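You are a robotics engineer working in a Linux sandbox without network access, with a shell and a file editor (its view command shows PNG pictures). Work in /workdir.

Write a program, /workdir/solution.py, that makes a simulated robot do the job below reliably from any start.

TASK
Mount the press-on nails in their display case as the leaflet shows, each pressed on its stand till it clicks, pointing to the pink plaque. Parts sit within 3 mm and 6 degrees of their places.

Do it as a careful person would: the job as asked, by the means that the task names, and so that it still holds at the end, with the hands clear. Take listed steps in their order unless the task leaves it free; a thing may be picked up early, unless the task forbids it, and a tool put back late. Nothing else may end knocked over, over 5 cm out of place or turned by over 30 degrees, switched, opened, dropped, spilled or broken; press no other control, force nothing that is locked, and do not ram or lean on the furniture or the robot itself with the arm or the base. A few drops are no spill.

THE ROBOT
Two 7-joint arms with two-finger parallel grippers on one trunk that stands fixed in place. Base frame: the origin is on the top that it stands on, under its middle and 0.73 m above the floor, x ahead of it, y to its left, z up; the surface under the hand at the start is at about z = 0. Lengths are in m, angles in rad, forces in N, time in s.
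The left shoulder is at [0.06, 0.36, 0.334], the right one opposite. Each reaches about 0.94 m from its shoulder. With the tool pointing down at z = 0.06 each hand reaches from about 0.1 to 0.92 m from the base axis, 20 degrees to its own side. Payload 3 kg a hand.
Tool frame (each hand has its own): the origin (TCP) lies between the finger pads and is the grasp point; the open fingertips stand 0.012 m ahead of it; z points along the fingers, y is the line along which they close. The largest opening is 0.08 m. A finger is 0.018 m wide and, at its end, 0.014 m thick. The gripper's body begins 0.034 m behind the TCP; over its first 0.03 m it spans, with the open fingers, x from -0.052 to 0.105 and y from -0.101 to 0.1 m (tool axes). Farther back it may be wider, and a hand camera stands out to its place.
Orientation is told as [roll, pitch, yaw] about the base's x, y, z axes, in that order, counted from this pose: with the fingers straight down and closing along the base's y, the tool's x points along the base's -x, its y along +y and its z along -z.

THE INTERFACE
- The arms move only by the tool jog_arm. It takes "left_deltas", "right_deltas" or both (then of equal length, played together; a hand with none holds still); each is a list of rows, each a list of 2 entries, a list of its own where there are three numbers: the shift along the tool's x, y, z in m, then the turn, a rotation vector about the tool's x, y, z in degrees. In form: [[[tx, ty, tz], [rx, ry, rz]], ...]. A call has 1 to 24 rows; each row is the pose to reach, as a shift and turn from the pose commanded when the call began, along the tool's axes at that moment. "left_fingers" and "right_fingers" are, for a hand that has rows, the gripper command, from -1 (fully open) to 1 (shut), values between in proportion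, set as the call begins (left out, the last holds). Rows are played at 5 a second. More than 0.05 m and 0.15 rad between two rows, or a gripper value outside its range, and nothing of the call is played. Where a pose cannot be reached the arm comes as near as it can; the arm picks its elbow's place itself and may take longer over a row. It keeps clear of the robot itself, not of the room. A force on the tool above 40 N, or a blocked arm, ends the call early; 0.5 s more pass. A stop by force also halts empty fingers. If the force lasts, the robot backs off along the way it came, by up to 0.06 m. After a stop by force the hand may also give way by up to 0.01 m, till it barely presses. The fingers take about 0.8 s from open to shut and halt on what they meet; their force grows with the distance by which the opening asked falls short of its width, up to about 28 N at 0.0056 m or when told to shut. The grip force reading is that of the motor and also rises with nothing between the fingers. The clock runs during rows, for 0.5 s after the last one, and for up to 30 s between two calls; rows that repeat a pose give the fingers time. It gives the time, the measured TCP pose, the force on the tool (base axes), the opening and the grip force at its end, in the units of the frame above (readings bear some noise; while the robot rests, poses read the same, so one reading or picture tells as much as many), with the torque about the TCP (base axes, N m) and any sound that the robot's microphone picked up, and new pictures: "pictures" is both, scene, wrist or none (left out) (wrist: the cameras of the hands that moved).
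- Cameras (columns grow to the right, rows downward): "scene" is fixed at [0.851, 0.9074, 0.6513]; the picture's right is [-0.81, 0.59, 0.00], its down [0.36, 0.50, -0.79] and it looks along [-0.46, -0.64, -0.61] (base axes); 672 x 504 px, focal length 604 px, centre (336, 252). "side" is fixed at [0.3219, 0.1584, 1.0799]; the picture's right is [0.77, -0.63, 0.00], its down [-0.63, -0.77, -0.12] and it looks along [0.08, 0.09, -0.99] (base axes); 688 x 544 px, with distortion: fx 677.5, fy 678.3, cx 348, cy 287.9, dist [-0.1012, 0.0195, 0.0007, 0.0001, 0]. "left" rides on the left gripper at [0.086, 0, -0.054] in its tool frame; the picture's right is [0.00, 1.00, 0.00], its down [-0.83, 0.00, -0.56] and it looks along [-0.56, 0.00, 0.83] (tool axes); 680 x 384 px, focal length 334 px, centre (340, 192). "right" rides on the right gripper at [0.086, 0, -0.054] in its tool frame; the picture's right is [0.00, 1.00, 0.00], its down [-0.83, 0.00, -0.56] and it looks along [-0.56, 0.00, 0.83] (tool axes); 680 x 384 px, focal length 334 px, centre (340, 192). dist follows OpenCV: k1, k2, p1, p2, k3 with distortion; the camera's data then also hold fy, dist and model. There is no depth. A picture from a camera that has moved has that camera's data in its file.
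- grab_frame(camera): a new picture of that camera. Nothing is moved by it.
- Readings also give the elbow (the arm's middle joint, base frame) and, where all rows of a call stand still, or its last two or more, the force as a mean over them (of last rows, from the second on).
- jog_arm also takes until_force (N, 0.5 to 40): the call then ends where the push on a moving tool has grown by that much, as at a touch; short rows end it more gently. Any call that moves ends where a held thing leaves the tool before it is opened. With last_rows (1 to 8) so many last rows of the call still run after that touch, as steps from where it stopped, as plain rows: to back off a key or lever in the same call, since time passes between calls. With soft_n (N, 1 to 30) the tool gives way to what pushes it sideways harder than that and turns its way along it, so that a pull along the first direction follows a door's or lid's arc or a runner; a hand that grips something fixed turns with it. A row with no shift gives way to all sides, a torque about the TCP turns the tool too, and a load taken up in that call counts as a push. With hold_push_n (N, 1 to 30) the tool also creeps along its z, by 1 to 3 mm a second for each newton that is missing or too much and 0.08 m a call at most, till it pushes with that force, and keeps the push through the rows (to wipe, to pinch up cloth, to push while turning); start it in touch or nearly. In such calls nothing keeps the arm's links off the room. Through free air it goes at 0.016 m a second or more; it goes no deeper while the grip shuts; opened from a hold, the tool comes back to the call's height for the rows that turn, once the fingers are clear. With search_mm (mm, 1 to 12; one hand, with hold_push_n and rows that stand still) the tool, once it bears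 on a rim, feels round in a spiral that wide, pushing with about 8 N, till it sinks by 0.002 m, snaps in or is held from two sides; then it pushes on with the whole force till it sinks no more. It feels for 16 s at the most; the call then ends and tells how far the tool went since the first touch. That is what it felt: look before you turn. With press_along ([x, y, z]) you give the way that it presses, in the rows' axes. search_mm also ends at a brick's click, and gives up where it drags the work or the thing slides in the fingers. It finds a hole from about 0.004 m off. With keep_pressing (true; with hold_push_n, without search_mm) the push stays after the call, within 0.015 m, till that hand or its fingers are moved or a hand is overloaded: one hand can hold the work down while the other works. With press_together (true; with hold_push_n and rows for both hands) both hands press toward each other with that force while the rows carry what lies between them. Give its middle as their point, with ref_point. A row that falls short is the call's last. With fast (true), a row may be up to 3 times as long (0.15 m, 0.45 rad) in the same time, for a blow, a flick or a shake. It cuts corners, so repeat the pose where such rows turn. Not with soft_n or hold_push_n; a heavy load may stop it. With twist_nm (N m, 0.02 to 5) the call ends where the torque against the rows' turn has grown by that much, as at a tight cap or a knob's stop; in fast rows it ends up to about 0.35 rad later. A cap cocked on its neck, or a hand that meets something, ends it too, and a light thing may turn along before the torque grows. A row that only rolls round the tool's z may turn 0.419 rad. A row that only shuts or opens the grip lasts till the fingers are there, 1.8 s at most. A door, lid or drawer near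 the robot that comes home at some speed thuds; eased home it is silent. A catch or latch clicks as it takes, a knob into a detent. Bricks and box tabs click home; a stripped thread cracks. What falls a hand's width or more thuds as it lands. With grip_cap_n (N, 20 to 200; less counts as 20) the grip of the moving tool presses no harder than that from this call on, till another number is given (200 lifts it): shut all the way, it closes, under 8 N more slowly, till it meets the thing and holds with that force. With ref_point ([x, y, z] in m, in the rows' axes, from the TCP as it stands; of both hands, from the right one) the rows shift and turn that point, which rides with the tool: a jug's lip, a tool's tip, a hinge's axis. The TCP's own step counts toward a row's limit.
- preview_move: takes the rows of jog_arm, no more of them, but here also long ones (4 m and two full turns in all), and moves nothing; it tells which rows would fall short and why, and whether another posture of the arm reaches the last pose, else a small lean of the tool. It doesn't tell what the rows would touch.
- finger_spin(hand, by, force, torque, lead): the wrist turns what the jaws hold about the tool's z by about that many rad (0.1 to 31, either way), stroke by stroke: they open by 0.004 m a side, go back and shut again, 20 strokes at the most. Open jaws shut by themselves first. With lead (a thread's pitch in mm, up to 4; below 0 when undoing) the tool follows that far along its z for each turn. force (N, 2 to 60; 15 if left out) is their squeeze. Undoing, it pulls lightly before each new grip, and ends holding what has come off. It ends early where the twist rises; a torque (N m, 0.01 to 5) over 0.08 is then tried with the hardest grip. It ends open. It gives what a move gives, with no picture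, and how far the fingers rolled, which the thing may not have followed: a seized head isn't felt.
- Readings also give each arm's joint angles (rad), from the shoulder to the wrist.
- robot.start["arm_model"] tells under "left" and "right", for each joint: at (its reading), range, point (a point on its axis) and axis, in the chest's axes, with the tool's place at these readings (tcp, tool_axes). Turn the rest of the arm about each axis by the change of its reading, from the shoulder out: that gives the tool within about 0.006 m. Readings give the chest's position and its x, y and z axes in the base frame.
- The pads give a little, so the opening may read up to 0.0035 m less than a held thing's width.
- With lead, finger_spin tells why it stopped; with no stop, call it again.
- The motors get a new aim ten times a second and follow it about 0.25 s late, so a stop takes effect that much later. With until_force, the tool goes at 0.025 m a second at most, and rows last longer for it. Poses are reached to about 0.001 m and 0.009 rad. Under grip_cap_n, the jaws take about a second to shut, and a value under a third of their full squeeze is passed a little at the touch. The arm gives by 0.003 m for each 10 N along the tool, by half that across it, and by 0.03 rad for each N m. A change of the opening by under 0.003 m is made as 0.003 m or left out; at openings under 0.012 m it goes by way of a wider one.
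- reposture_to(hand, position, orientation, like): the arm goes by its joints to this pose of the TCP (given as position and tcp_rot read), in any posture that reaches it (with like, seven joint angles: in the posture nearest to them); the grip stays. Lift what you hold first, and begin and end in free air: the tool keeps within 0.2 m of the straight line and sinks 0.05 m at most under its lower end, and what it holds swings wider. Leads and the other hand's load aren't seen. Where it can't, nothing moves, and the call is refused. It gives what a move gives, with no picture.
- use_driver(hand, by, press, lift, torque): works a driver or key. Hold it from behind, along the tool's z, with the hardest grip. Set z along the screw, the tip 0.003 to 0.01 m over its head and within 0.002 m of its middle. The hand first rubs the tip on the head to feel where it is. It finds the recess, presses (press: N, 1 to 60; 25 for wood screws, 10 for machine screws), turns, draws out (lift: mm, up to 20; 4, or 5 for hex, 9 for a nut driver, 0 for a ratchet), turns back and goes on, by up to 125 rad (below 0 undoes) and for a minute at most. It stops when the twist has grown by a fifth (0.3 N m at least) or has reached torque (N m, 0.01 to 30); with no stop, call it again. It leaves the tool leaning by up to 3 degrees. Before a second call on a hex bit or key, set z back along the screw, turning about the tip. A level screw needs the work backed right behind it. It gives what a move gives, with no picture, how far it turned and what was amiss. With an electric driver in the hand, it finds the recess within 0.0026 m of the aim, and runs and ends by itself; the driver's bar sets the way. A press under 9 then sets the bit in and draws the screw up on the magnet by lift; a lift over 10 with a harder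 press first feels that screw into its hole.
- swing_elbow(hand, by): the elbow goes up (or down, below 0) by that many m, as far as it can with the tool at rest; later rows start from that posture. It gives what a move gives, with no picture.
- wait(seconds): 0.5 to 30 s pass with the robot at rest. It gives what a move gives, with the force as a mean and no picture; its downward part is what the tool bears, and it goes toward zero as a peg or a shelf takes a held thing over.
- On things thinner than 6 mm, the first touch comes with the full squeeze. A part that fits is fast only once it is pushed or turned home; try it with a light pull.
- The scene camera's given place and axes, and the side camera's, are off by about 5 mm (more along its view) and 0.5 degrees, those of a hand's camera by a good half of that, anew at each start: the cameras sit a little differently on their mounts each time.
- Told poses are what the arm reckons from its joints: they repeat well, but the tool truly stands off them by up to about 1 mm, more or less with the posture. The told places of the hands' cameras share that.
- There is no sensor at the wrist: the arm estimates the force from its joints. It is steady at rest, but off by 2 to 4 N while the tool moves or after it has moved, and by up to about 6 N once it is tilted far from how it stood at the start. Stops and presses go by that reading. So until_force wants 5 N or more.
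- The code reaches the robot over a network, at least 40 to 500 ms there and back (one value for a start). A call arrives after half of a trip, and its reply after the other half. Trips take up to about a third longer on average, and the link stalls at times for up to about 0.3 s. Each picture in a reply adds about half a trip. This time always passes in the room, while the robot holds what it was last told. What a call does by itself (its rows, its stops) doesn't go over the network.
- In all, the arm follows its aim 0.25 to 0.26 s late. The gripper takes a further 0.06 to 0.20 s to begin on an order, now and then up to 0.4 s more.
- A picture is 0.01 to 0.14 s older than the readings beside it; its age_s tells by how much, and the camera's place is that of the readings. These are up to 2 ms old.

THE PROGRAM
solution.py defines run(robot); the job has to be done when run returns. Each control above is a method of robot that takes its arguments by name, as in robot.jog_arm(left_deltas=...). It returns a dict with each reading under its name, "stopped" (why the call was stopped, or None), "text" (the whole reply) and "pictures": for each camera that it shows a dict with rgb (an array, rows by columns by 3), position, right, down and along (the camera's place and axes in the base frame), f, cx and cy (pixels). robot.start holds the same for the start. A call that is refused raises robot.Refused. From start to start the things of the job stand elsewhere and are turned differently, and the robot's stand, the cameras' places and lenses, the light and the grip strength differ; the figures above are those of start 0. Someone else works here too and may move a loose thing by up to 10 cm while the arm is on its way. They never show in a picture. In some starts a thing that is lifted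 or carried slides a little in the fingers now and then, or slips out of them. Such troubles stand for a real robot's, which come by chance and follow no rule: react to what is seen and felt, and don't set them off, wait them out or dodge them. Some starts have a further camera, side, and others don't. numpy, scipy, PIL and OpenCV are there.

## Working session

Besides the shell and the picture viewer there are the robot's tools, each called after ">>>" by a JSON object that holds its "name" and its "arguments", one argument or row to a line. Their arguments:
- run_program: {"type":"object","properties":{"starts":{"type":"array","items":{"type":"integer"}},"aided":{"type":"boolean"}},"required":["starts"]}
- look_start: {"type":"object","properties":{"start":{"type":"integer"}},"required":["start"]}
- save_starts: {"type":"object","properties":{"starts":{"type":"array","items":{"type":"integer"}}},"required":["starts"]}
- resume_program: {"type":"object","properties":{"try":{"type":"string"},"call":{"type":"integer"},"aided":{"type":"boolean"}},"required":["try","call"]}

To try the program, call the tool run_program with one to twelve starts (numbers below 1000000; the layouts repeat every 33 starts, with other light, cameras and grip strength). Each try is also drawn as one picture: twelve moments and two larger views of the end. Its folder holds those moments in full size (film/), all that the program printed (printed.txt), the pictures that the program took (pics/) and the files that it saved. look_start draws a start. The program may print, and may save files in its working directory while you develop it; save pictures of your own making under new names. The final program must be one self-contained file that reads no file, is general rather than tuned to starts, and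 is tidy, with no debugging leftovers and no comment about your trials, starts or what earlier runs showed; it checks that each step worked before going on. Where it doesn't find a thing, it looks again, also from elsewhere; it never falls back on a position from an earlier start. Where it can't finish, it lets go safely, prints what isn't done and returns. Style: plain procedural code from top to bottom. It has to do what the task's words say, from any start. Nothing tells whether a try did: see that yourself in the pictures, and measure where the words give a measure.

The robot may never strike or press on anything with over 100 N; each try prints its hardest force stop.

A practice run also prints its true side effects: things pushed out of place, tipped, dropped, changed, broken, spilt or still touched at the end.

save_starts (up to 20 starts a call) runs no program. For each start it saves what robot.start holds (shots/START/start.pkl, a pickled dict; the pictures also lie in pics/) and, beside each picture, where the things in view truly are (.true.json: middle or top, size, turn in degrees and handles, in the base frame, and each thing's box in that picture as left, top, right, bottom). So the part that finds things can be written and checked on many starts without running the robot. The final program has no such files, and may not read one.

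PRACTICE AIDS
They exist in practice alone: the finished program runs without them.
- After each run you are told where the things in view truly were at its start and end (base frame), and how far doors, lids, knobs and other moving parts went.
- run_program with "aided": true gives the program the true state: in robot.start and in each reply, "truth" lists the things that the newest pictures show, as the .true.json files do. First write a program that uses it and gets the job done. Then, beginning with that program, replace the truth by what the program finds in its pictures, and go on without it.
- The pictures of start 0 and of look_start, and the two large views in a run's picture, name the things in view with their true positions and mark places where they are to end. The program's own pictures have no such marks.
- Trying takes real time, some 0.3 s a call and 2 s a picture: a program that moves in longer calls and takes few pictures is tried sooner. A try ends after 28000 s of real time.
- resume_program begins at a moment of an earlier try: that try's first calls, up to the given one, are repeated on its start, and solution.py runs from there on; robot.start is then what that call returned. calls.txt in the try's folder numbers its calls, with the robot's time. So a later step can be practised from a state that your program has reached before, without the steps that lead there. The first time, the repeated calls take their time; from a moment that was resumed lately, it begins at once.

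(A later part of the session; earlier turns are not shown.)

View /tmp/v.png

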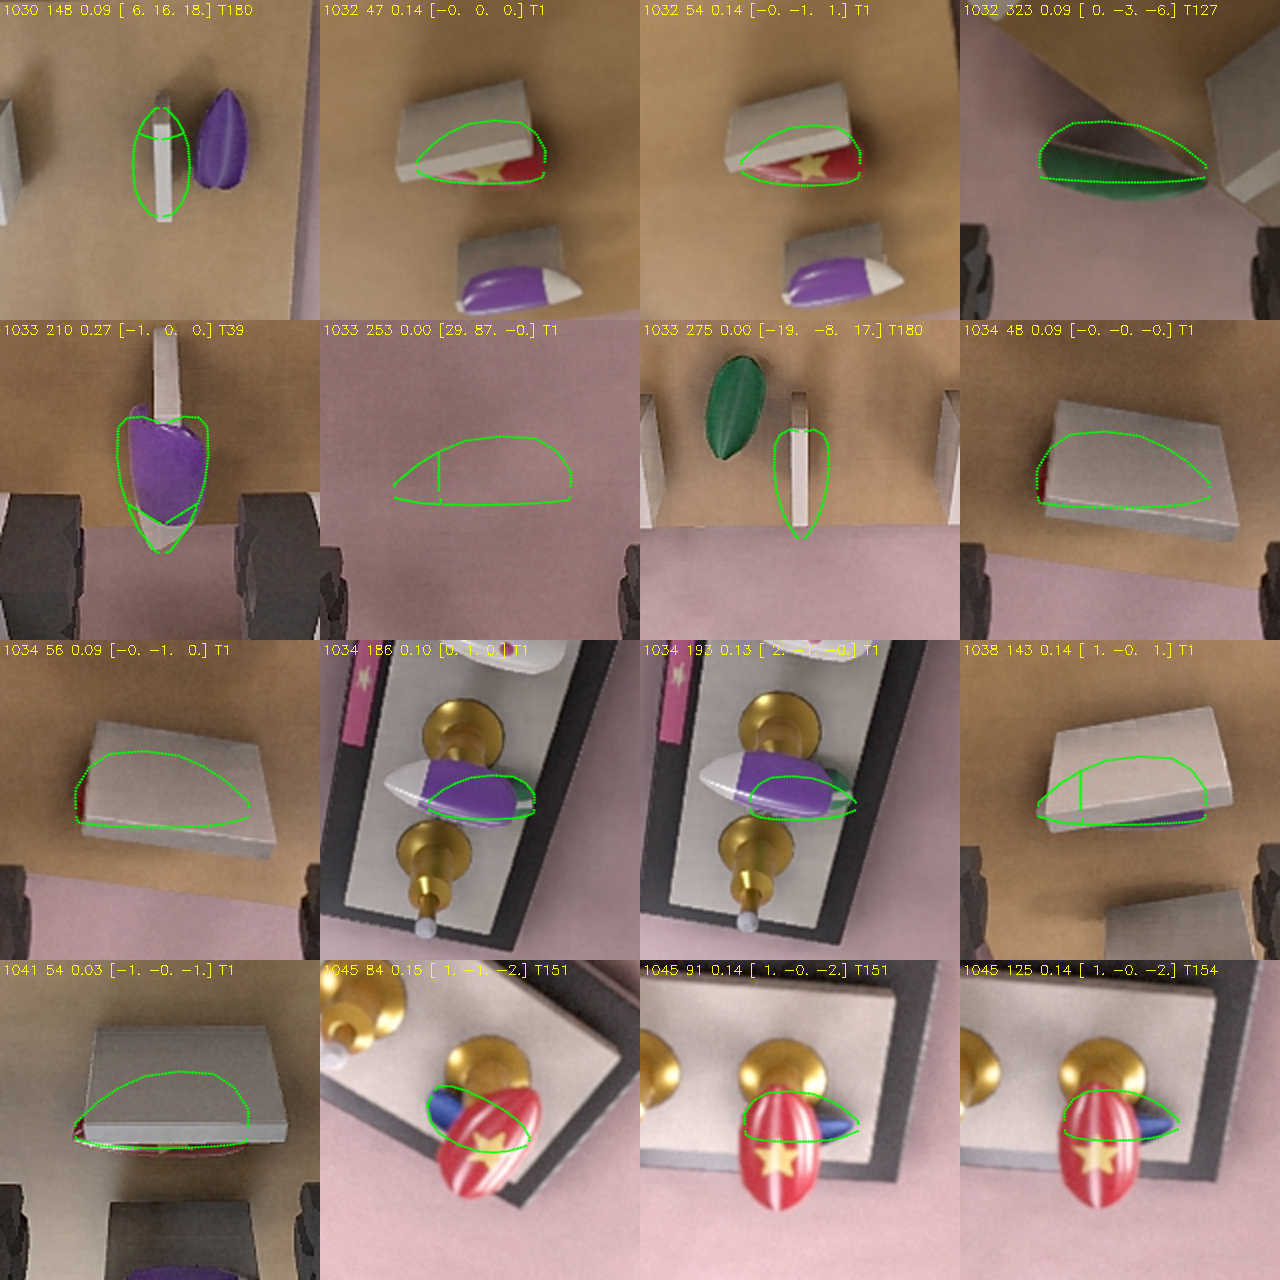

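```bash
cd /workdir; wc -l src/*.py; cat src/g_job.py
```

```text
   207 src/a_arm.py
   165 src/b_things.py
   383 src/c_plan.py
   192 src/d_move.py
   250 src/e_see.py
   363 src/f_find.py
   539 src/g_job.py
  2099 total


# ---------------------------------------------------------------- handling things

def close_on(plan):
    """Shut the fingers and give the opening asked; on a nail no further than needed, lest they ride up on it."""
    name, hand = plan["name"], plan["hand"]
    least = END_GRIP if by_ends(name, plan["hold"]) else width_across(name) - 0.007 if name in NAILS else 0
    stepwise = name in NAILS and plan["manner"] is rough_holds
    for asked in [*np.arange(width_of(hand) - 0.011, least + 0.003, -0.0035)] * stepwise + [least]:
        set_fingers(hand, asked)
        if width_of(hand) > asked + 0.0012:
            break
    return asked


def grip(plan):
    """Close the fingers on a thing as planned; tells whether it lay where the plan has it."""
    name, hand, hold, things = plan["name"], plan["hand"], plan["hold"], state["things"]
    log("plan", name, hand, "cost %.1f" % plan["cost"], "lean %.2f" % math.asin((plan["pose"] @ hold)[2, 0]))
    things[name] = plan["pose"]
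    state["fumbles"][name] += 1
    learn_camera(hand)
    travel(hand, plan["joints"])
    set_fingers(hand, plan["opening"])
    views = [look(hand)]
    tool = confirm(name, views) @ hold
    if difference(tool, plan["pose"] @ hold) > 0.015:
        return False
    move(hand, at(z=0.06) @ tool, at(z=0.035 if name in (*STANDS, "cover") else 0.02) @ tool, until_force=12)
    pose = confirm(name, views + [look(hand)])
    if difference(pose @ hold, tool) > 0.008:
        return False
    tool = pose @ hold
    if name in NAILS and is_upright(pose) and not is_perched(pose) and not by_ends(name, hold):
        move(hand, at(z=0.008) @ tool, step=0.005, until_force=12)
        if not touch_down(hand, 0.018):
            raise Trouble(f"there is nothing under the {name}")
    else:
        move(hand, at(z=0.015) @ tool, tool, step=0.005, until_force=12)
        if name in NAILS:
            home_in(hand, tool, 0.0008, 0.00025 if is_perched(pose) else 0.001)
    log("before grip", between(tool_of(hand), tool))
    plan["asked"] = close_on(plan)
    expected = 0.03 if by_ends(name, hold) else 0.068 if name == "cover" and is_on_side(pose) else width_across(name)
    log("after grip", between(tool_of(hand), tool), width_of(hand), "asked", plan["asked"], plan["manner"].__name__)
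    misfit = plan["manner"] is holds and not -0.0045 < width_of(hand) - expected < 0.002
    if misfit or width_of(hand) < plan["asked"] + 0.0012:
        set_fingers(hand, plan["opening"])
        forget(name)
        raise Trouble(f"the fingers didn't get the {name}")
    state["fumbles"][name] = 0
    return True


def pick(plan, tries=0):
    """Take a thing up, for so many tries at its place in the base; tells whether it is in the hand."""
    name, hand, things = plan["name"], plan["hand"], state["things"]
    if not grip(plan):
        return False
    hold = inverse(things[name]) @ tool_of(hand)
    hold = hold @ at(y=inverse(hold)[1, 3])
    state["held"] = {"hand": hand, "name": name, "opening": plan["opening"], "hold": hold, "as taken": hold,
                     "rest": things[name], "tries": tries, "asked": plan["asked"], "width": width_of(hand)}
    aim = state["aim"][hand]
    move(hand, at(z=0.012) @ aim, step=0.004)
    jog(hand, HOVER @ aim)
    return True


def carry(goals):
    """Bring the held thing above the handiest of some goals, and give that goal."""
    held = state["held"]
    planes = obstacles(held["name"], goals[0], state["things"])
    _, joints, goal = cheapest(held["hand"], goals, held["hold"], planes, held["opening"] - 0.002)
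    log("carry cost %.1f" % _)
    if joints is None:
        held["tries"] = 0
        raise Trouble(f"the place for the {held['name']} is out of reach")
    travel(held["hand"], joints)
    return goal


def let_go(hand):
    state["held"] = None
    set_fingers(hand, min(width_of(hand) + 0.008, 0.08))
    move(hand, at(z=0.02) @ state["aim"][hand], step=0.005)
    jog(hand, at(z=0.07) @ state["aim"][hand])


def table_goals(name, posture, turns=12):
    """Poses in which a thing can be left on the table in some posture, clear of the other things."""
    planes = solids(without(state["things"], name))
    goals = [goal for spot in free_spots(name, 0.14 if name == "cover" else 0.07)
             for goal in turned(spot @ grounded(name, posture), turns)]
    gaps = [clearance(placed(goal, points_of(name)) * (1, 1, 0) + (0, 0, 0.005), planes) for goal in goals]
    return [goal for goal, gap in zip(goals, gaps) if gap >= min(0.02, max(gaps) - 0.003)]


def lower(goals):
    """Bring the held thing down onto the table at the handiest of some goals, and give that goal."""
    held, goal = state["held"], carry(goals)
    move(held["hand"], at(z=0.05) @ goal @ held["hold"], until_force=12)
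    if not touch_down(held["hand"], 0.028):
        touch_down(held["hand"], 0.03)
    return goal


def set_down(goals=None):
    """Leave the held thing on the table, as it was taken if no goals are given, and look at it anew."""
    held = state["held"]
    state["things"][held["name"]] = lower(goals or table_goals(held["name"], held["rest"]))
    state["held"] = None
    forget(held["name"])
    let_go(held["hand"])


def hand_over():
    """Pass the held nail to the other hand, which takes it from its top side."""
    held = state["held"]
    hand, other, name = held["hand"], OTHER[held["hand"]], held["name"]
    giving, waiting, ends = plan_meeting(hand, name, held["hold"])
    set_fingers(other, END_OPENING)
    travel(hand, giving)
    follow_route(other, waiting)
    check_hold(look(hand))
    tool = state["things"][name] @ ends
    try:
        move(other, tool @ at(z=-0.03), tool, step=0.01, until_force=12)
        set_fingers(other, END_GRIP)
        log("hand over", between(tool_of(other), tool), width_of(other))
        if not END_GRIP + 0.0007 < width_of(other) < 0.03:
            raise Trouble(f"the {other} hand didn't get the {name} nail")
        state["held"] = dict(held, hand=other, hold=ends, opening=END_OPENING, rest=np.eye(4),
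                             asked=END_GRIP, width=width_of(other))
    finally:
        empty = OTHER[state["held"]["hand"]] if state["held"] else other
        set_fingers(empty, width_of(empty) + 0.012)
        jog(empty, state["aim"][empty] @ at(z=-0.09))


def drag(plan):
    """Move a lying thing along with the fingertips, set on it or behind it; the cover is rolled onto its rim."""
    name, hand = plan["name"], plan["hand"]
    log("plan", plan["manner"].__name__, name, hand, "cost %.1f" % plan["cost"], "lean %.2f" % math.asin((plan["pose"] @ plan["hold"])[2, 0]))
    learn_camera(hand)
    travel(hand, plan["joints"])
    set_fingers(hand, 0.05)
    tool = at(*(confirm(name, [look(hand)]) - plan["pose"])[:2, 3]) @ plan["pose"] @ plan["hold"]
    shift = plan["goal"] @ inverse(plan["pose"])
    forget(name)
    set_fingers(hand, plan["opening"])
    move(hand, at(z=0.05) @ tool, at(z=0.008) @ tool, until_force=12)
    if plan["manner"] is shoves:
        move(hand, tool, step=0.002, until_force=6)
        jog(hand, shift @ tool, step=0.004, until_force=6)
    elif plan["manner"] is rolls:
        touch_down(hand, 0.014, 5)
        path = roll_path(plan["pose"], math.atan2(shift[1, 3], shift[0, 3]))
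        jog(hand, *(step @ state["aim"][hand] for step in path), step=0.007, until_force=30)
    elif touch_down(hand, 0.014, 5) and tool_of(hand)[2, 3] < tool[2, 3] + 0.003:
        jog(hand, shift @ state["aim"][hand], step=0.004, hold_push_n=6, press_along=(-tool[2, :3]).tolist())
    state["last seen"][name] = at(*(tool_of(hand) - tool)[:2, 3]) @ plan["pose"]
    jog(hand, at(z=0.02) @ state["aim"][hand], step=0.005)


def sweep_out(name, plan):
    """Set the held cover over a lying thing that no hand can reach, and draw the thing out with it."""
    hand = plan["hand"]
    lower([plan["goal"]])
    log("plan sweep", name, "cost %.1f" % plan["cost"], state["things"][name][:2, 3], plan["end"][:2, 3], "cover z", state["things"]["cover"][2, 3])
    state["things"][name], eased = plan["end"], at(z=0.001) @ state["aim"][hand]
    jog(hand, eased, plan["pull"] @ eased, step=0.007, until_force=12)
    jog(hand, at(z=0.05) @ state["aim"][hand], step=0.005)
    rise(hand, 0.16)
    set_down()
    forget(name)


def fetch(name):
    """Get a thing out of a tight spot; one that has fallen is dragged, pushed or gripped anyhow, by turns.

    Where none of that can be done, it may be a mistake of sight; if it is seen there again, it is swept out."""
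    things, state["fumbles"][name] = state["things"], 0
    manners = [rough_holds, shoves] if has_fallen(name) else [holds]
    if name in STANDS and is_upright(things[name]):
        del manners[1:]
    elif name in NAILS and things[name][2, 3] < 0.008:
        manners.insert(0, rubs)
    state["fetches"][name] += 1
    for manner in np.roll(manners, 1 - state["fetches"][name]):
        goals = ways_out(name) if manner is rubs else table_goals(name, things[name])
        plan = plan_transfer(name, goals, things, manner=manner)
        if plan["cost"] > 12 and make_way(name, goals, plan["cost"], manner):
            return
        if plan["cost"] < np.inf:
            if manner in (rubs, shoves):
                drag(plan)
            elif pick(plan):
                set_down()
            return
    if mistakes(name, things[name]) and things[name][2, 3] < 0.012:
        plan = plan_sweep(name)
    if plan["cost"] == np.inf:
        doubt(name)
        raise Trouble(f"the {name} is out of reach")
    if pick(plan):
        sweep_out(name, plan)


def take(plan, goals, tries):
    """Pick a thing up as planned or, if that is awkward, do what makes it easier; tells whether it is in the hand."""
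    if plan["cost"] > (5 if tries else 9) and make_way(plan["name"], goals, plan["cost"]):
        return False
    if plan["cost"] == np.inf:
        fetch(plan["name"])
        return False
    return pick(plan, tries)


def set_upright(name):
    """Turn a fallen nail over between the hands, or raise a fallen stand so far that it tips onto its foot."""
    goals = table_goals(name, at(pitch=0.42) if name in STANDS else state["things"][name])
    if not take(plan_transfer(name, goals, state["things"]), goals, 0):
        return
    if name in NAILS:
        hand_over()
    set_down(goals if name in STANDS else None)


def right_cover():
    """Roll the toppled cover toward its rim, once it lies where that can be done."""
    here = [state["things"]["cover"]]
    plan = plan_transfer("cover", here, state["things"], manner=rolls)
    if plan["cost"] > 7 and make_way("cover", here, plan["cost"], rolls):
        return
    if plan["cost"] == np.inf:
        doubt("cover")
        raise Trouble("there is no room to right the cover")
    drag(plan)


def slide(plan):
    """Slide the base or the rack over the table."""
    name, hand = plan["name"], plan["hand"]
    if not grip(plan):
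        return
    change, before, start = plan["goal"] @ inverse(state["things"][name]), tool_of(hand), state["aim"][hand]
    end = pose_from((*(change @ start)[:2, 3], start[2, 3]), turn(2, yaw_of(change)) @ start[:3, :3])
    jog(hand, end, step=max(0.007, apart(start, end) / 22), until_force=15)
    state["things"].update(moved_to(name, tool_of(hand) @ inverse(before) @ state["things"][name]))
    let_go(hand)


def make_way(name, goals, cost, manner=holds):
    """Move the cover, the rack or the thing itself, if that makes its way to the goals easier; tells whether it did."""
    things, best, limit, changes = state["things"], None, min(cost, 30), []
    if name in NAILS and is_on_rib(things[name]) and free_ribs():
        changes.append(("rack", small_shifts("rack")))
    if name != "cover" and plan_transfer(name, goals, without(things, "cover"), limit - 1, manner)["cost"] < limit:
        changes.append(("cover", table_goals("cover", things["cover"])))
    if manner in (holds, rolls):
        changes.append((name, table_goals(name, things[name], 1 if len(alike(name, things[name])) > 2 else 6)))
    for mover, poses in changes:
        handling, weight = 3 if mover in NAILS else 1, 1 if mover == name else 1 / 3
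        for pose in poses:
            after = plan_transfer(name, goals, moved_to(mover, pose), limit - handling, manner)["cost"] + handling
            if after < limit:
                plan = plan_transfer(mover, alike(mover, pose), things, (limit - after) / weight)
                if plan["cost"] < np.inf:
                    best, limit = plan, after + weight * plan["cost"]
    log("make way", name, "%.1f -> %.1f" % (cost, limit), best and best["name"])
    if best and best["name"] == "rack":
        slide(best)
    elif best and pick(best):
        set_down(alike(best["name"], best["goal"]))
    return best is not None


def arrange_base():
    """Slide the empty base a little if that makes its holes much easier to reach; further only if it has to be."""
    def toil(base, limit):
        things = {**without(state["things"], "cover", *STANDS), "base": base}
        things.update({name: base @ seat(index) for index, name in enumerate(STANDS)})
        total = 0
        for name in ("red", "green", "blue", "purple", "white"):
            goal = base @ place_of(name)
            planes = obstacles(name, goal, things)
            place_only = min(extra + reach(hand, goal @ hold, planes, opening - 0.002)[0]
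                             for extra, hold, opening in holds(name, goal, planes) for hand in SIDE)
            total += min(plan_transfer(name, [goal], things, 7)["cost"], 7 + min(place_only, 20))
            total += min(plan_transfer(name, [goal], {**things, name: goal}, 10, touches)["cost"], 10)
            if total > limit:
                break
        return total

    things = state["things"]
    best, limit = None, toil(things["base"], np.inf) - 5
    log("base awkwardness %.1f" % (limit + 5))
    for distance, bearable in ((0.04, 12), (0.09, 65)):
        for pose in small_shifts("base", distance) if limit > bearable else []:
            after = toil(pose, limit)
            if after < limit:
                plan = plan_transfer("base", [pose], things, 3 * (limit - after))
                if plan["cost"] < np.inf:
                    best, limit = plan, after + plan["cost"] / 3
    log("base then %.1f" % limit, best is not None)
    if best:
        slide(best)
    state["base arranged"] = not best or difference(things["base"], best["goal"]) < 0.01


# ---------------------------------------------------------------- the job

def line_up(name, place):
    """Bring the held part just above its place; gives the place and the tool's pose for it."""
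    held, things = state["held"], state["things"]
    hand = held["hand"]
    goal = carry(alike(name, things["base"] @ place))
    place, planned = inverse(things["base"]) @ goal, goal @ held["hold"]
    views = [look(hand)]
    check_hold(views[0])
    tool = confirm("base", views) @ place @ held["hold"]
    if difference(tool, planned) > 0.02:
        raise Trouble("the base or the hold isn't as planned")
    move(hand, at(z=0.07) @ tool, at(z=0.058 if name == "cover" else 0.025) @ tool, until_force=12)
    views.append(look(hand))
    check_hold(views[1])
    tool = confirm("base", views) @ place @ held["hold"]
    if name == "cover":
        move(hand, at(z=0.055) @ tool, at(z=0.016) @ tool, step=0.005, until_force=8)
    move(hand, at(z=0.017) @ tool, at(z=0.0105) @ tool, step=0.004, until_force=8)
    home_in(hand, at(z=0.0105) @ tool, 0.0004, 0.0004)
    return place, tool


def sink_in(hand, tool):
    """Lower the held part till it rests in its place; where it lands on an edge, try a little aside."""
    name, above = state["held"]["name"], state["aim"][hand]
    shifts = sorted(itertools.product(range(-4, 5), (-1, 0, 1)), key=lambda shift: math.hypot(0.6 * shift[0], shift[1]))
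    for shift in shifts[:19 if name == "cover" else 11 if name in STANDS or name in state["clicked"] else 1]:
        if any(shift):
            aside = at(*turn(2, yaw_of(tool)) @ (*shift, 0) * 0.001) @ above
            move(hand, above, at(z=0.003) @ aside, aside, step=0.003)
        if not touch_down(hand, 0.0145, 5) and name in NAILS and tool_of(hand)[2, 3] < tool[2, 3] - 0.0025:
            forget(stand_in(NAILS.index(name)))
            raise Trouble(f"there is no stand under the {name} nail")
        log("lowered", shift, between(tool_of(hand), tool))
        if tool_of(hand)[2, 3] < tool[2, 3] + 0.0032:
            return
    state["held"]["tries"] -= 1
    raise Trouble(f"the {name} doesn't go in")


def settle_cover(hand):
    """One end of the cover may still ride on the lining, so ease it along both ways and let it sink each time."""
    middle, lengthwise = at(z=0.001) @ state["aim"][hand], state["things"]["base"][:3, 0]
    state["held"] = None
    for shift in (0.0045, -0.0045):
        set_fingers(hand, width_across("cover") + 0.006)
        set_fingers(hand, 0)
        jog(hand, at(z=0.001) @ state["aim"][hand], at(*shift * lengthwise) @ middle, step=0.002, until_force=15)


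def install(name, place):
    """Put the held part in its place."""
    hand = state["held"]["hand"]
    place, tool = line_up(name, place)
    sink_in(hand, tool)
    state["placed"][name] = place
    if name == "cover":
        settle_cover(hand)
    let_go(hand)
    review(hand, name)


def review(hand, name):
    """Look at the base and at the part that was just set in it."""
    note("base", state["things"]["base"])
    views = [look(hand)]
    confirm("base", views)
    check_placed(name, views)


def press_on(name):
    """Press a nail onto its stand with the shut fingertips, harder and harder, till it clicks."""
    things = state["things"]
    plan = plan_transfer(name, [things[name]], things, manner=touches)
    if plan["cost"] > 12 and make_way(name, [things[name]], plan["cost"], touches):
        return
    if plan["cost"] == np.inf:
        raise Trouble(f"the {name} nail is out of reach")
    hand = plan["hand"]
    log("press plan", name, hand, "cost %.1f" % plan["cost"], "lean %.2f" % math.asin(plan["hold"][2, 0]), "yaw %.0f" % math.degrees(yaw_of(plan["hold"])))
    learn_camera(hand)
    travel(hand, plan["joints"])
    set_fingers(hand, plan["opening"])
    tool = confirm("base", [look(hand)]) @ place_of(name) @ plan["hold"]
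    move(hand, at(z=0.05) @ tool, at(z=0.01) @ tool, until_force=8)
    home_in(hand, at(z=0.01) @ tool, 0.0006, 0.0008)
    touch_down(hand, 0.014, 5)
    touching = aim = state["aim"][hand]
    while name not in state["clicked"] and aim[2, 3] > touching[2, 3] - 0.025:
        aim = at(*0.8 * (touching - tool_of(hand))[:2, 3], -0.0022) @ aim
        reply = jog(hand, aim)
        log("press", between(tool_of(hand), tool), state["reading"][hand + "_wrist_force"], name in state["clicked"])
        gave_way = (tool_of(hand) @ inverse(plan["hold"]))[2, 3] < ON_STAND - 0.004
        if gave_way or reply["stopped"] or reply[hand + "_wrist_force"][2] >= 31:
            break
    jog(hand, touching, at(z=0.01) @ touching, step=0.004)
    jog(hand, HOVER @ touching)
    set_fingers(hand, 0.03)
    review(hand, name)
    if name not in state["clicked"]:
        del state["placed"][name]
        raise Trouble(f"the {name} nail didn't click")
    state["inspected"] &= name != NAILS[-1]


def straighten(name):
    """Turn a nail that sits crooked on its stand, without lifting it."""
    plan = plan_transfer(name, [state["things"]["base"] @ place_of(name)], state["things"])
    state["turns"][name] += 1
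    log("straighten", name, "%.1f" % plan["cost"])
    if plan["cost"] < np.inf:
        slide(plan)
    state["placed"][name], state["inspected"] = place_of(name), False


def steps_left():
    """The leaflet's steps that aren't done: what each is called, the parts that would do, and their place."""
    loose = [name for name in STANDS if name not in state["placed"]]
    mounted = state["clicked"] & set(state["placed"])
    steps = [(f"stand in hole {index + 1}", loose, seat(index)) for index in range(5) if stand_in(index) is None]
    steps += [(f"{name} nail", [name], place_of(name)) for name in NAILS if name not in mounted]
    return steps if "cover" in state["placed"] else steps + [("cover", ["cover"], place_of("cover"))]


def work_on(names, place):
    """Do the next thing that brings one of these parts to a place in the base."""
    things, held = state["things"], state["held"]
    goals = alike(names[0], things["base"] @ place)
    if held:
        if held["name"] in names and held["tries"] > 0:
            install(held["name"], place)
        else:
            set_down()
        return
    if names[0] in state["placed"]:
        press_on(names[0])
        return
    if not is_upright(things["cover"]) and ("cover" in names or state["setbacks"] < 2):
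        right_cover()
        return
    shift, twist = np.linalg.norm(between(goals[0], things[names[0]]).reshape(2, 3), axis=1)
    if names[0] in NAILS and shift < 0.004 and twist < 0.6 and state["turns"][names[0]] < 4:
        straighten(names[0])
        return
    fallen = [name for name in names if not is_upright(things[name]) or has_fallen(name) and state["fumbles"][name] > 2]
    names = [name for name in names if name not in fallen]
    if fallen and (not names or state["setbacks"] < 5 or things[fallen[0]][2, 3] > 0.023):
        (fetch if state["fumbles"][fallen[0]] > 2 else set_upright)(fallen[0])
        return
    plan = {"cost": np.inf, "name": names[0]}
    for name in sorted(names, key=lambda name: apart(things[name], goals[0])):
        plan = min(plan, plan_transfer(name, goals, things, plan["cost"] - 0.5), key=lambda option: option["cost"])
    take(plan, goals, 3)


def back_off():
    """Bring the hands up into free air."""
    for hand in SIDE:
        rise(hand, 0.16 if is_held("cover") else 0.12)


def begin(robot):
    """The hands start over the work, so the wall is on the side away from them."""
    side = 1 if robot.start["left_position"][1] + robot.start["right_position"][1] > 0 else -1
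    state.update({"robot": robot, "reading": dict(robot.start), "near": "left" if side > 0 else "right",
                  "along": np.array([1, side, 0]) / math.sqrt(2), "inward": np.array([1, -side, 0]) / math.sqrt(2),
                  "things": {}, "last seen": {}, "home": {}, "placed": {}, "held": None, "clicked": set(),
                  "ribs": {}, "base arranged": False, "inspected": True, "rng": np.random.default_rng(0),
                  "mistaken": [], "failed": [], "setbacks": 0,
                  **{kind: collections.Counter() for kind in ("fumbles", "fetches", "turns", "askew")},
                  "mount": {hand: CAMERA for hand in SIDE}, "calibrated": set(),
                  "table tint": {hand: np.float32([0.22, 0.03, 4.8]) for hand in SIDE}})
    state["aim"] = {hand: tool_of(hand) for hand in SIDE}


def finish():
    """Leave the hands empty and clear of everything."""
    try:
        back_off()
        if state["held"]:
            set_down()
    except (Trouble, state["robot"].Refused) as trouble:
        print(trouble)
    if state["held"]:
        hand = state["held"]["hand"]
        state["held"] = None
        for _ in range(int(tool_of(hand)[2, 3] / 0.03) + 1):
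            if jog(hand, at(z=-0.03) @ state["aim"][hand], step=0.002, until_force=6)["stopped"]:
                break
        set_fingers(hand, min(width_of(hand) + 0.008, 0.08))
    for hand in SIDE:
        rise(hand, 0.2)


def run(robot):
    begin(robot)
    for hand in SIDE:
        rise(hand, 0.34)
    effort = {}
    while steps_left():
        step, names, place = steps_left()[0]
        if step not in effort:
            state["setbacks"] = 0
        effort[step] = effort.get(step, 0) + 1
        if effort[step] > 70:
            break
        try:
            back_off()
            find_missing()
            if not state["base arranged"]:
                arrange_base()
            elif state["placed"] and not state["inspected"] and not state["held"]:
                inspect_base()
            else:
                work_on(names, place)
        except (Trouble, robot.Refused) as trouble:
            print(f"{step}: {trouble}")
            log("TROUBLE", step, trouble)
            state["setbacks"] += 1
            if state["held"]:
                state["held"]["tries"] -= 1
            effort[step] += 16 if str(trouble).startswith("can't find") else 1
    finish()
    if steps_left():
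        print("Not done: " + ", ".join(step for step, _, _ in steps_left()))
```

```bash
cd /workdir; cat src/f_find.py
```

```text
# ---------------------------------------------------------------- finding things

CLOSE_FIT = (10, 6, 4, 3, 2, 2, 2)


def look(hand):
    return make_view(act("grab_frame", camera=hand)["pictures"][hand], hand)


def view_from(hand, target, distance, leans=(0.59, 0.4, 0.2), yaws=np.arange(0, 6.2, math.pi / 6)):
    """Look at a point from the handiest posture; gives a list with that view, or an empty one."""
    held = state["held"]
    planes, options = solids(without(state["things"], held and held["name"])), []
    for yaw in yaws:
        for rank, lean in enumerate(leans):
            tool = at(*target, yaw, lean) @ DOWNWARD @ at(*-placed(CAMERA, (0, 0, distance)))
            if ball_gap([tool], carried_balls(hand), planes) > 0.02:
                options += [(cost + 0.4 * rank + 0.15 * np.linalg.norm(joints - joints_of(hand)), joints)
                            for joints, cost in zip(*usable_postures(hand, tool, planes))]
    if not options:
        return []
    travel(hand, min(options, key=lambda option: option[0])[1])
    return [look(hand)]


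def learn_camera(hand):
    """Look at the fingers at several openings, over the table."""
    for along in (0.65, 0.4, 0.15):
        if hand in state["calibrated"] or state["held"]:
            return
        views = view_from(hand, room_point(along * (1 if hand == state["near"] else 0.6), 0.05), 0.44)
        for opening in (0.012, 0.03):
            set_fingers(hand, opening)
            views.append(look(hand))
        state["mount"][hand] = CAMERA
        if calibrate(hand, views) > 0.4:
            state["calibrated"].add(hand)
        set_fingers(hand, 0.08)


def looking_hand():
    """The hand to look with, its camera ready."""
    hand = state["held"]["hand"] if state["held"] else state["near"]
    learn_camera(hand)
    if not state["held"] and width_of(hand) < 0.07:
        set_fingers(hand, 0.08)
    return hand


def looks_of(name):
    """A thing's shape as it shows close up: the cover's rim, a stand down to its hole, the base with what is in it."""
    if name == "cover":
        return COVER_RIM
    if name in STANDS and name in state["placed"]:
        return [part("gold", rings((0.011, 0.0075)))] + shape_of(name)[1:]
    if name != "base":
        return shape_of(name)
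    inside = without(state["placed"], "cover")
    holes = [hole for index, hole in enumerate(shape_of(name)[3:]) if stand_in(index) is None]
    return shape_of(name)[:3] + holes + [part(tint, placed(place, points)) for other, place in inside.items()
                                         for tint, points, _ in looks_of(other)]


def stand_in(index):
    """The stand that is seated in a hole."""
    seated = [name for name, place in state["placed"].items() if name in STANDS and apart(place, seat(index)) < 0.01]
    return seated[0] if seated else None


def note(name, pose):
    """Take down where a thing is; what is set in the base goes with it."""
    state["things"][name] = pose
    if name == "base":
        state["things"].update({other: pose @ place for other, place in state["placed"].items()})


def play_of(name, pose, shift):
    """How far a resting thing may be from where it is thought to be, as shifts and turns in its own axes."""
    if name in STANDS:
        return [shift, shift, 0.0005, 0, 0, 0] if is_upright(pose) else [0.001, shift, shift, 40 * shift, 0.05, 0]
    if name in NAILS:
        return [shift, shift, 0.0005, 0.003, 0.003, 30 * shift]
    if is_on_side(pose):
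        return [shift, 0.0005, shift, 0.002, 5 * shift, 0.002]
    return [shift, shift, 0.0005, 0.002, 0.002, 5 * shift]


def rivals(name, pose):
    """The poses for which this one is easily taken."""
    if name in NAILS and not is_perched(pose):
        return turned(pose, 2) + turned(pose @ at(pitch=math.pi), 2)
    if name in STANDS and not is_upright(pose) and pose[2, 3] > 0.023:
        return [pose, at(z=-0.004) @ pose @ at(pitch=-0.35)]
    return turned(pose, 2 if name in ("leaflet", *NAILS) else 1)


def guesses(name, views, middle, radius):
    """The likely poses of a thing near a point, in all the ways in which it may rest."""
    things, fell = state["things"], name in state["last seen"]
    shape = shape_of(name) + COVER_RIM if name == "cover" else looks_of(name)
    rests = [at(z=ON_RIB if name in NAILS else 0)]
    if name in NAILS and fell:
        rests += [at(z=0.003), at(z=0.071)]
    if name in STANDS and fell:
        rests += [LYING, at(z=0.016) @ LYING]
    if name == "cover" and fell:
        rests += TOPPLED
    found = [(score, pose, rest) for rest in rests for pose, score in search(views, shape, rest, middle, radius)]
    log("guesses", name, ["%.2f" % entry[0] for entry in found])
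    if name == "cover":
        found = [entry for entry in found if entry[2] is max(found, key=lambda entry: entry[0])[2]]
    ground = solids({other: things[other] for other in ("leaflet", "base", "rack", "cover") if other in things})
    places = [place for _, names, place in steps_left() if name in names and name != "cover"]
    poses = [things["base"] @ place for place in places if fell and "base" in things]
    for score, pose, rest in found:
        if score > max(0.18, 0.7 * max(entry[0] for entry in found)):
            if is_on_rib(pose) and (not fell or "rack" in things and apart(pose, things["rack"]) < 0.085):
                poses.append(pose)
            if fell and name in NAILS + STANDS:
                floor = floor_under(placed(pose, (0, 0, 0.015 * (name in STANDS))) + (0, 0, 0.04), ground)
                height = 0.003 if name in NAILS else 0 if is_upright(pose) else LYING[2, 3]
                poses.append(at(z=floor + height - pose[2, 3]) @ pose)
            elif name not in NAILS:
                poses += turned(pose, 2 if name == "base" else 1)
    return poses


def uncluttered(name, views):
    """The views without the things that could be taken for this one or that hide it."""
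    others = ["leaflet"] + (["base"] if name == "cover" else [*STANDS] if name in STANDS else [])
    others += [other for other in NAILS + STANDS if is_held(other)]
    views = hiding(views, *(other for other in others if other != name))
    for view, rib in itertools.product(views, free_ribs() if name == "white" and "rack" in state["things"] else ()):
        blank_out(view, placed(state["things"]["rack"] @ rib, RIB * (0.6, 0.9, 1)))
    return views


def shows_pattern(name, view, pose):
    """Only a nail's top side has a pattern; the green one's is a thin stripe, which from afar merely makes it paler."""
    middle = [[x * width_across(name) * np.interp(y, (-0.012, -0.004), (0.05, 0.25)), y, 0.002]
              for y in np.linspace(-0.012, 0.01, 23) for x in np.linspace(-1, 1, 7)]
    greenness = np.log((view["rgb"][..., 1] + 4) / (view["rgb"][..., 0] + 4))
    plain = np.maximum(greenness, view["tints"]["table"]) if name == "green" else view["tints"][shape_of(name)[0][0]]
    return np.percentile(sample(plain, project(view, placed(pose, middle))[None]), 8) < 0.25


def mistakes(name, pose):
    """How often a thing was thought to be at this place and wasn't."""
    return min(2, sum(other == name and apart(pose, place) < 0.012 for other, place in state["mistaken"]))


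def doubt(name):
    """A thing doesn't seem to be where it was thought to be."""
    if name in NAILS and is_on_rib(state["things"][name]):
        forget("rack")
    elif has_fallen(name):
        state["mistaken"].append((name, state["things"][name]))
    forget(name)


def best_fit(name, views, shape, poses, shift, reaches):
    """Fit a thing from several poses and their rivals; gives the best agreement and its pose."""
    fits = [fit(views, shape, guess, play_of(name, guess, shift), reaches)
            for pose in poses for guess in rivals(name, pose)]
    log("fits", name, ["%.2f" % agreement(views, shape, pose) for pose in fits])
    fits = [(agreement(views, shape, pose) - 0.1 * mistakes(name, pose), pose) for pose in fits]
    fits.sort(key=lambda entry: -entry[0])
    if not fits:
        return 0, None
    share, best = fits[0]
    if name in NAILS and not is_perched(best):
        face_up = all(shows_pattern(name, view, best) for view in views)
        best = next((pose for _, pose in fits if (pose[2, 2] > 0) == face_up and apart(pose, best) < 0.01), best)
    return share, best


def find(name, views, middle, radius):
    """Look for a thing near a point in views from above."""
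    things, views = state["things"], uncluttered(name, views)
    if name in STANDS and name not in state["last seen"]:
        views = hiding(views, "rack")
    least = 0.35 if name == "white" and name in state["last seen"] else 0.2
    shift, reaches = (0.03, (60, 40, 40, 25, 25, 12, 8, 5, 3)) if name == "leaflet" else (0.006, (12, 8, 5, 3, 3))
    share, pose = best_fit(name, views, looks_of(name), guesses(name, views, middle, radius), shift, reaches)
    if share > least:
        before = state["last seen"].get(name, pose)
        if name in ("rack", "cover") and is_upright(pose):
            pose = min(turned(pose, 2), key=lambda same: difference(same, before))
        elif name in NAILS and name not in state["ribs"]:
            state["ribs"][name] = min(RIBS, key=lambda rib: apart(things["rack"] @ rib, pose))
        note(name, pose)
        things.update({nail: pose @ inverse(before) @ things[nail] for nail in riders(name)})
        state["home"][name] = pose @ inverse(before) @ state["home"].get(name, before)
        log("found", name, error=(name, pose))


def missing():
    return [name for name in ("leaflet", "base", "rack", "cover", *STANDS, *NAILS) if name not in state["things"]]


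def survey(hand, offset):
    """Look over the whole table for the things whose places aren't known."""
    things, views = state["things"], []
    for along, inward in ((0.68, -0.07), (0.68, 0.18), (0.4, 0.18), (0.12, 0.18), (0.12, -0.07), (0.4, -0.07)):
        views += view_from(hand, room_point(along + offset[0], inward + offset[1]), 0.44)
    if "leaflet" not in things:
        facing = math.atan2(state["inward"][1], state["inward"][0]) + np.array([0, -0.3, 0.3])
        views += view_from(hand, room_point(0.45 + offset[0], 0.42, 0.1), 0.5, (0, -0.2, 0.2), facing)
    for name in missing():
        if name == "leaflet":
            find(name, views, room_point(0.45, 0.45), 0.25)
        elif name not in NAILS or name in state["last seen"]:
            find(name, views, room_point(0.42, 0.08), 0.56)
        elif "rack" in things:
            find(name, views, things["rack"][:3, 3], 0.09)


def find_nearby(name):
    """Look for a thing round the place where it was last seen."""
    middle = state["last seen"][name][:3, 3] * (1, 1, 0)
    views = views_round(middle, 0.3)
    if views:
        find(name, views, middle, 0.2)


def find_missing():
    """Look for what isn't known, at last everywhere and from other sides; what has strayed gets a second look."""
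    things, lost = state["things"], [name for name in missing() if name in state["last seen"]]
    for name in lost:
        find_nearby(name)
    for offset in ((0, 0), (0.1, -0.07), (-0.1, 0.05)):
        if missing():
            survey(looking_hand(), offset)
    for name in lost:
        if name in things and has_fallen(name) and apart(things[name], state["last seen"][name]) > 0.06:
            state["last seen"][name] = things.pop(name)
            find_nearby(name)
            if name not in things:
                state["mistaken"].append((name, state["last seen"][name]))
    if missing():
        raise Trouble("can't find the " + ", ".join(missing()))


def confirm(name, views):
    """Fit a thing anew to one close view or two; raises Trouble if it isn't there."""
    if not views:
        raise Trouble(f"there is no way to look at the {name}")
    views, guess, shape = uncluttered(name, views), state["things"][name], looks_of(name)
    shift, reaches = 0.004 / len(views), (20, 12, 8, 5, 3, 3, 2, 2, 2)[2 * len(views) - 2:]
    share, pose = best_fit(name, views, shape, [guess], shift, reaches)
    if name == "base" and len(views) == 1:
        rival_share, rival = best_fit(name, views, shape, [guess @ at(PITCH), guess @ at(-PITCH)], shift, reaches)
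        pose = rival if rival_share > share + 0.12 else pose
    share = agreement(views[-1:], shape[2:] if name == "cover" and len(views) > 1 else shape, pose)
    log("confirm", name, "agreement %.2f" % share, "moved", between(guess, pose), error=(name, pose))
    hard_to_see = name in state["last seen"] or is_held("cover") or "cover" in state["placed"]
    if share < (0.28 if not hard_to_see else 0.11 if name == "base" else 0.15):
        doubt(name)
        raise Trouble(f"the {name} isn't where it was")
    note(name, pose)
    return pose


def sits_askew(name, view, guess, level_share):
    """Whether the held nail fits the picture better when it is tilted about its edges."""
    edge = at(0, 0.002, -0.003)
    shape = [part(tint, placed(inverse(edge), points)) for tint, points, _ in shape_of(name)]
    play = [0.0003, 0.001, 0.001, 0.15, 0.15, 0.05]
    fits = [fit([view], shape, guess @ edge @ at(pitch=pitch, roll=roll), play, CLOSE_FIT)
            for pitch, roll in ((0, 0), (0.3, 0), (-0.3, 0), (0, 0.3), (0, -0.3))]
    shares = [agreement([view], shape, pose) for pose in fits]
    tilt = np.linalg.norm(between(guess, fits[np.argmax(shares)])[3:5])
    log("askew?", "%.2f tilt %.2f width change %.2f" % (max(shares), tilt, 1000 * (view["width"] - state["held"]["width"])))
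    return max(shares) > max(level_share + 0.04, 0.38) and tilt > 0.2


def check_hold(view):
    """See how the held thing sits in the fingers, where it may have slid or swung unless it is held by its ends."""
    held, view = state["held"], dict(view, open=view["open nearby"])
    name, guess = held["name"], view["tool"] @ inverse(held["as taken"])
    if by_ends(name, held["hold"]):
        return
    play = ([0.0003, 0.0002, 0.003, 0.005, 0.005, 0] if name in STANDS else
            [0.003, 0.0003, 0.003, 0.002, 0.05, 0.005] if name == "cover" else
            [0.0003, 0.0008, 0.002, 0.02, 0.01, 0.05])
    fits = [fit([view], looks_of(name), at(z=-sunk) @ guess, play, CLOSE_FIT) for sunk in (0, 0.005, 0.01, 0.015)]
    shares = [agreement([view], looks_of(name), pose) for pose in fits]
    pose = fits[np.argmax(shares - 0.03 * np.arange(4))]
    log("in hand", name, "agreement %.2f %.2f" % (shares[0], max(shares[1:])), "moved", between(guess, pose), error=(name, pose))
    changed = abs(view["width"] - held["width"]) > 0.00045
    unlike = max(shares) < 0.12 and name != "white" and not is_perched(held["rest"])
    askew = name in NAILS and (changed or unlike or sits_askew(name, view, guess, max(shares)))
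    dangling = name in STANDS and max(shares) > 0.25 and pose[2, 3] < guess[2, 3] - 0.007
    if (askew or dangling) and state["askew"][name] < 2:
        state["askew"][name] += 1
        held["tries"] = 0
        raise Trouble(f"the {name} sits badly in the fingers")
    if max(shares) > 0.25 and (name == "cover" or pose[2, 3] < guess[2, 3] + 0.0012):
        held["hold"] = inverse(pose) @ view["tool"]
        state["things"][name] = pose
    elif name == "cover":
        raise Trouble("the cover has shifted in the fingers")


def views_round(point, distance):
    """Two views of a point from above, from different sides."""
    hand, aside = looking_hand(), 0.2 * distance * state["along"]
    return view_from(hand, point + aside, distance) + view_from(hand, point - aside, distance)


def views_across(point, distance):
    """Slanting views from the base's front and back, in which the nails stand out against the table."""
    hand, yaws = looking_hand(), yaw_of(state["things"]["base"]) + np.array([0, 0.4, -0.4, 0.8, -0.8])
    views = [view for side in (1, -1)
             for view in view_from(hand, point, distance, (-0.2, 0, 0.2), yaws + side * math.pi / 2)]
    return views or views_round(point, distance)


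def shows_stray_gold(pose, views):
    """Whether gold shows round a stand's place, as it does when the stand has toppled with its foot in the hole."""
    ring = placed(pose, rings((0.02, 0.016)))[None]
    return any(from_above([view], "gold", ring).sum() > 0.8 for view in hiding(views, *STANDS))


def fit_placed(name, views):
    """How clearly the pictures show a part near where it was set, its pose, and whether that is its place."""
    expected, shape = state["things"][name], shape_of(name) if name == "cover" else looks_of(name)
    spin = 0.3 if name in NAILS else 0 if name in STANDS else 0.1
    pose = fit(views, shape, expected, [0.003, 0.003, 0.0003, 0.005, 0.005, spin], CLOSE_FIT)
    share, off = agreement(views, shape, pose), between(expected, pose)
    log("placed", name, "agreement %.2f" % share, off, error=(name, expected))
    if name in STANDS and share < 0.55 and shows_stray_gold(expected, views):
        share = 0
    straight = abs(off[5]) < min(0.1, 0.05 + 0.015 * state["turns"][name] + (name not in state["clicked"]))
    return share, pose, share > (0.1 if name == "cover" else 0.22) and np.linalg.norm(off[:2]) < 0.003 and straight


def check_placed(name, views):
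    """Make sure that a part sits in its place; in case of doubt, look again from close by."""
    first = fit_placed(name, views)
    if first[2]:
        return
    views = (views_across if name in NAILS else views_round)(state["things"][name][:3, 3], 0.2)
    confirm("base", views)
    second = fit_placed(name, views)
    if not second[2]:
        forget(name)
        share, pose, _ = max(first, second, key=lambda found: found[0])
        if share > (0.22 if name in state["clicked"] else 0.28 if name in NAILS else 0.4):
            note(name, pose)
        raise Trouble(f"the {name} isn't in its place")


def inspect_base():
    """Make sure that everything that was set in the base is still there."""
    views = views_round(placed(state["things"]["base"], (0, 0, 0.03)), 0.26)
    confirm("base", views)
    for index, nail in enumerate(NAILS):
        if stand_in(index):
            check_placed(nail if nail in state["placed"] else stand_in(index), views)
    state["inspected"] = True
```

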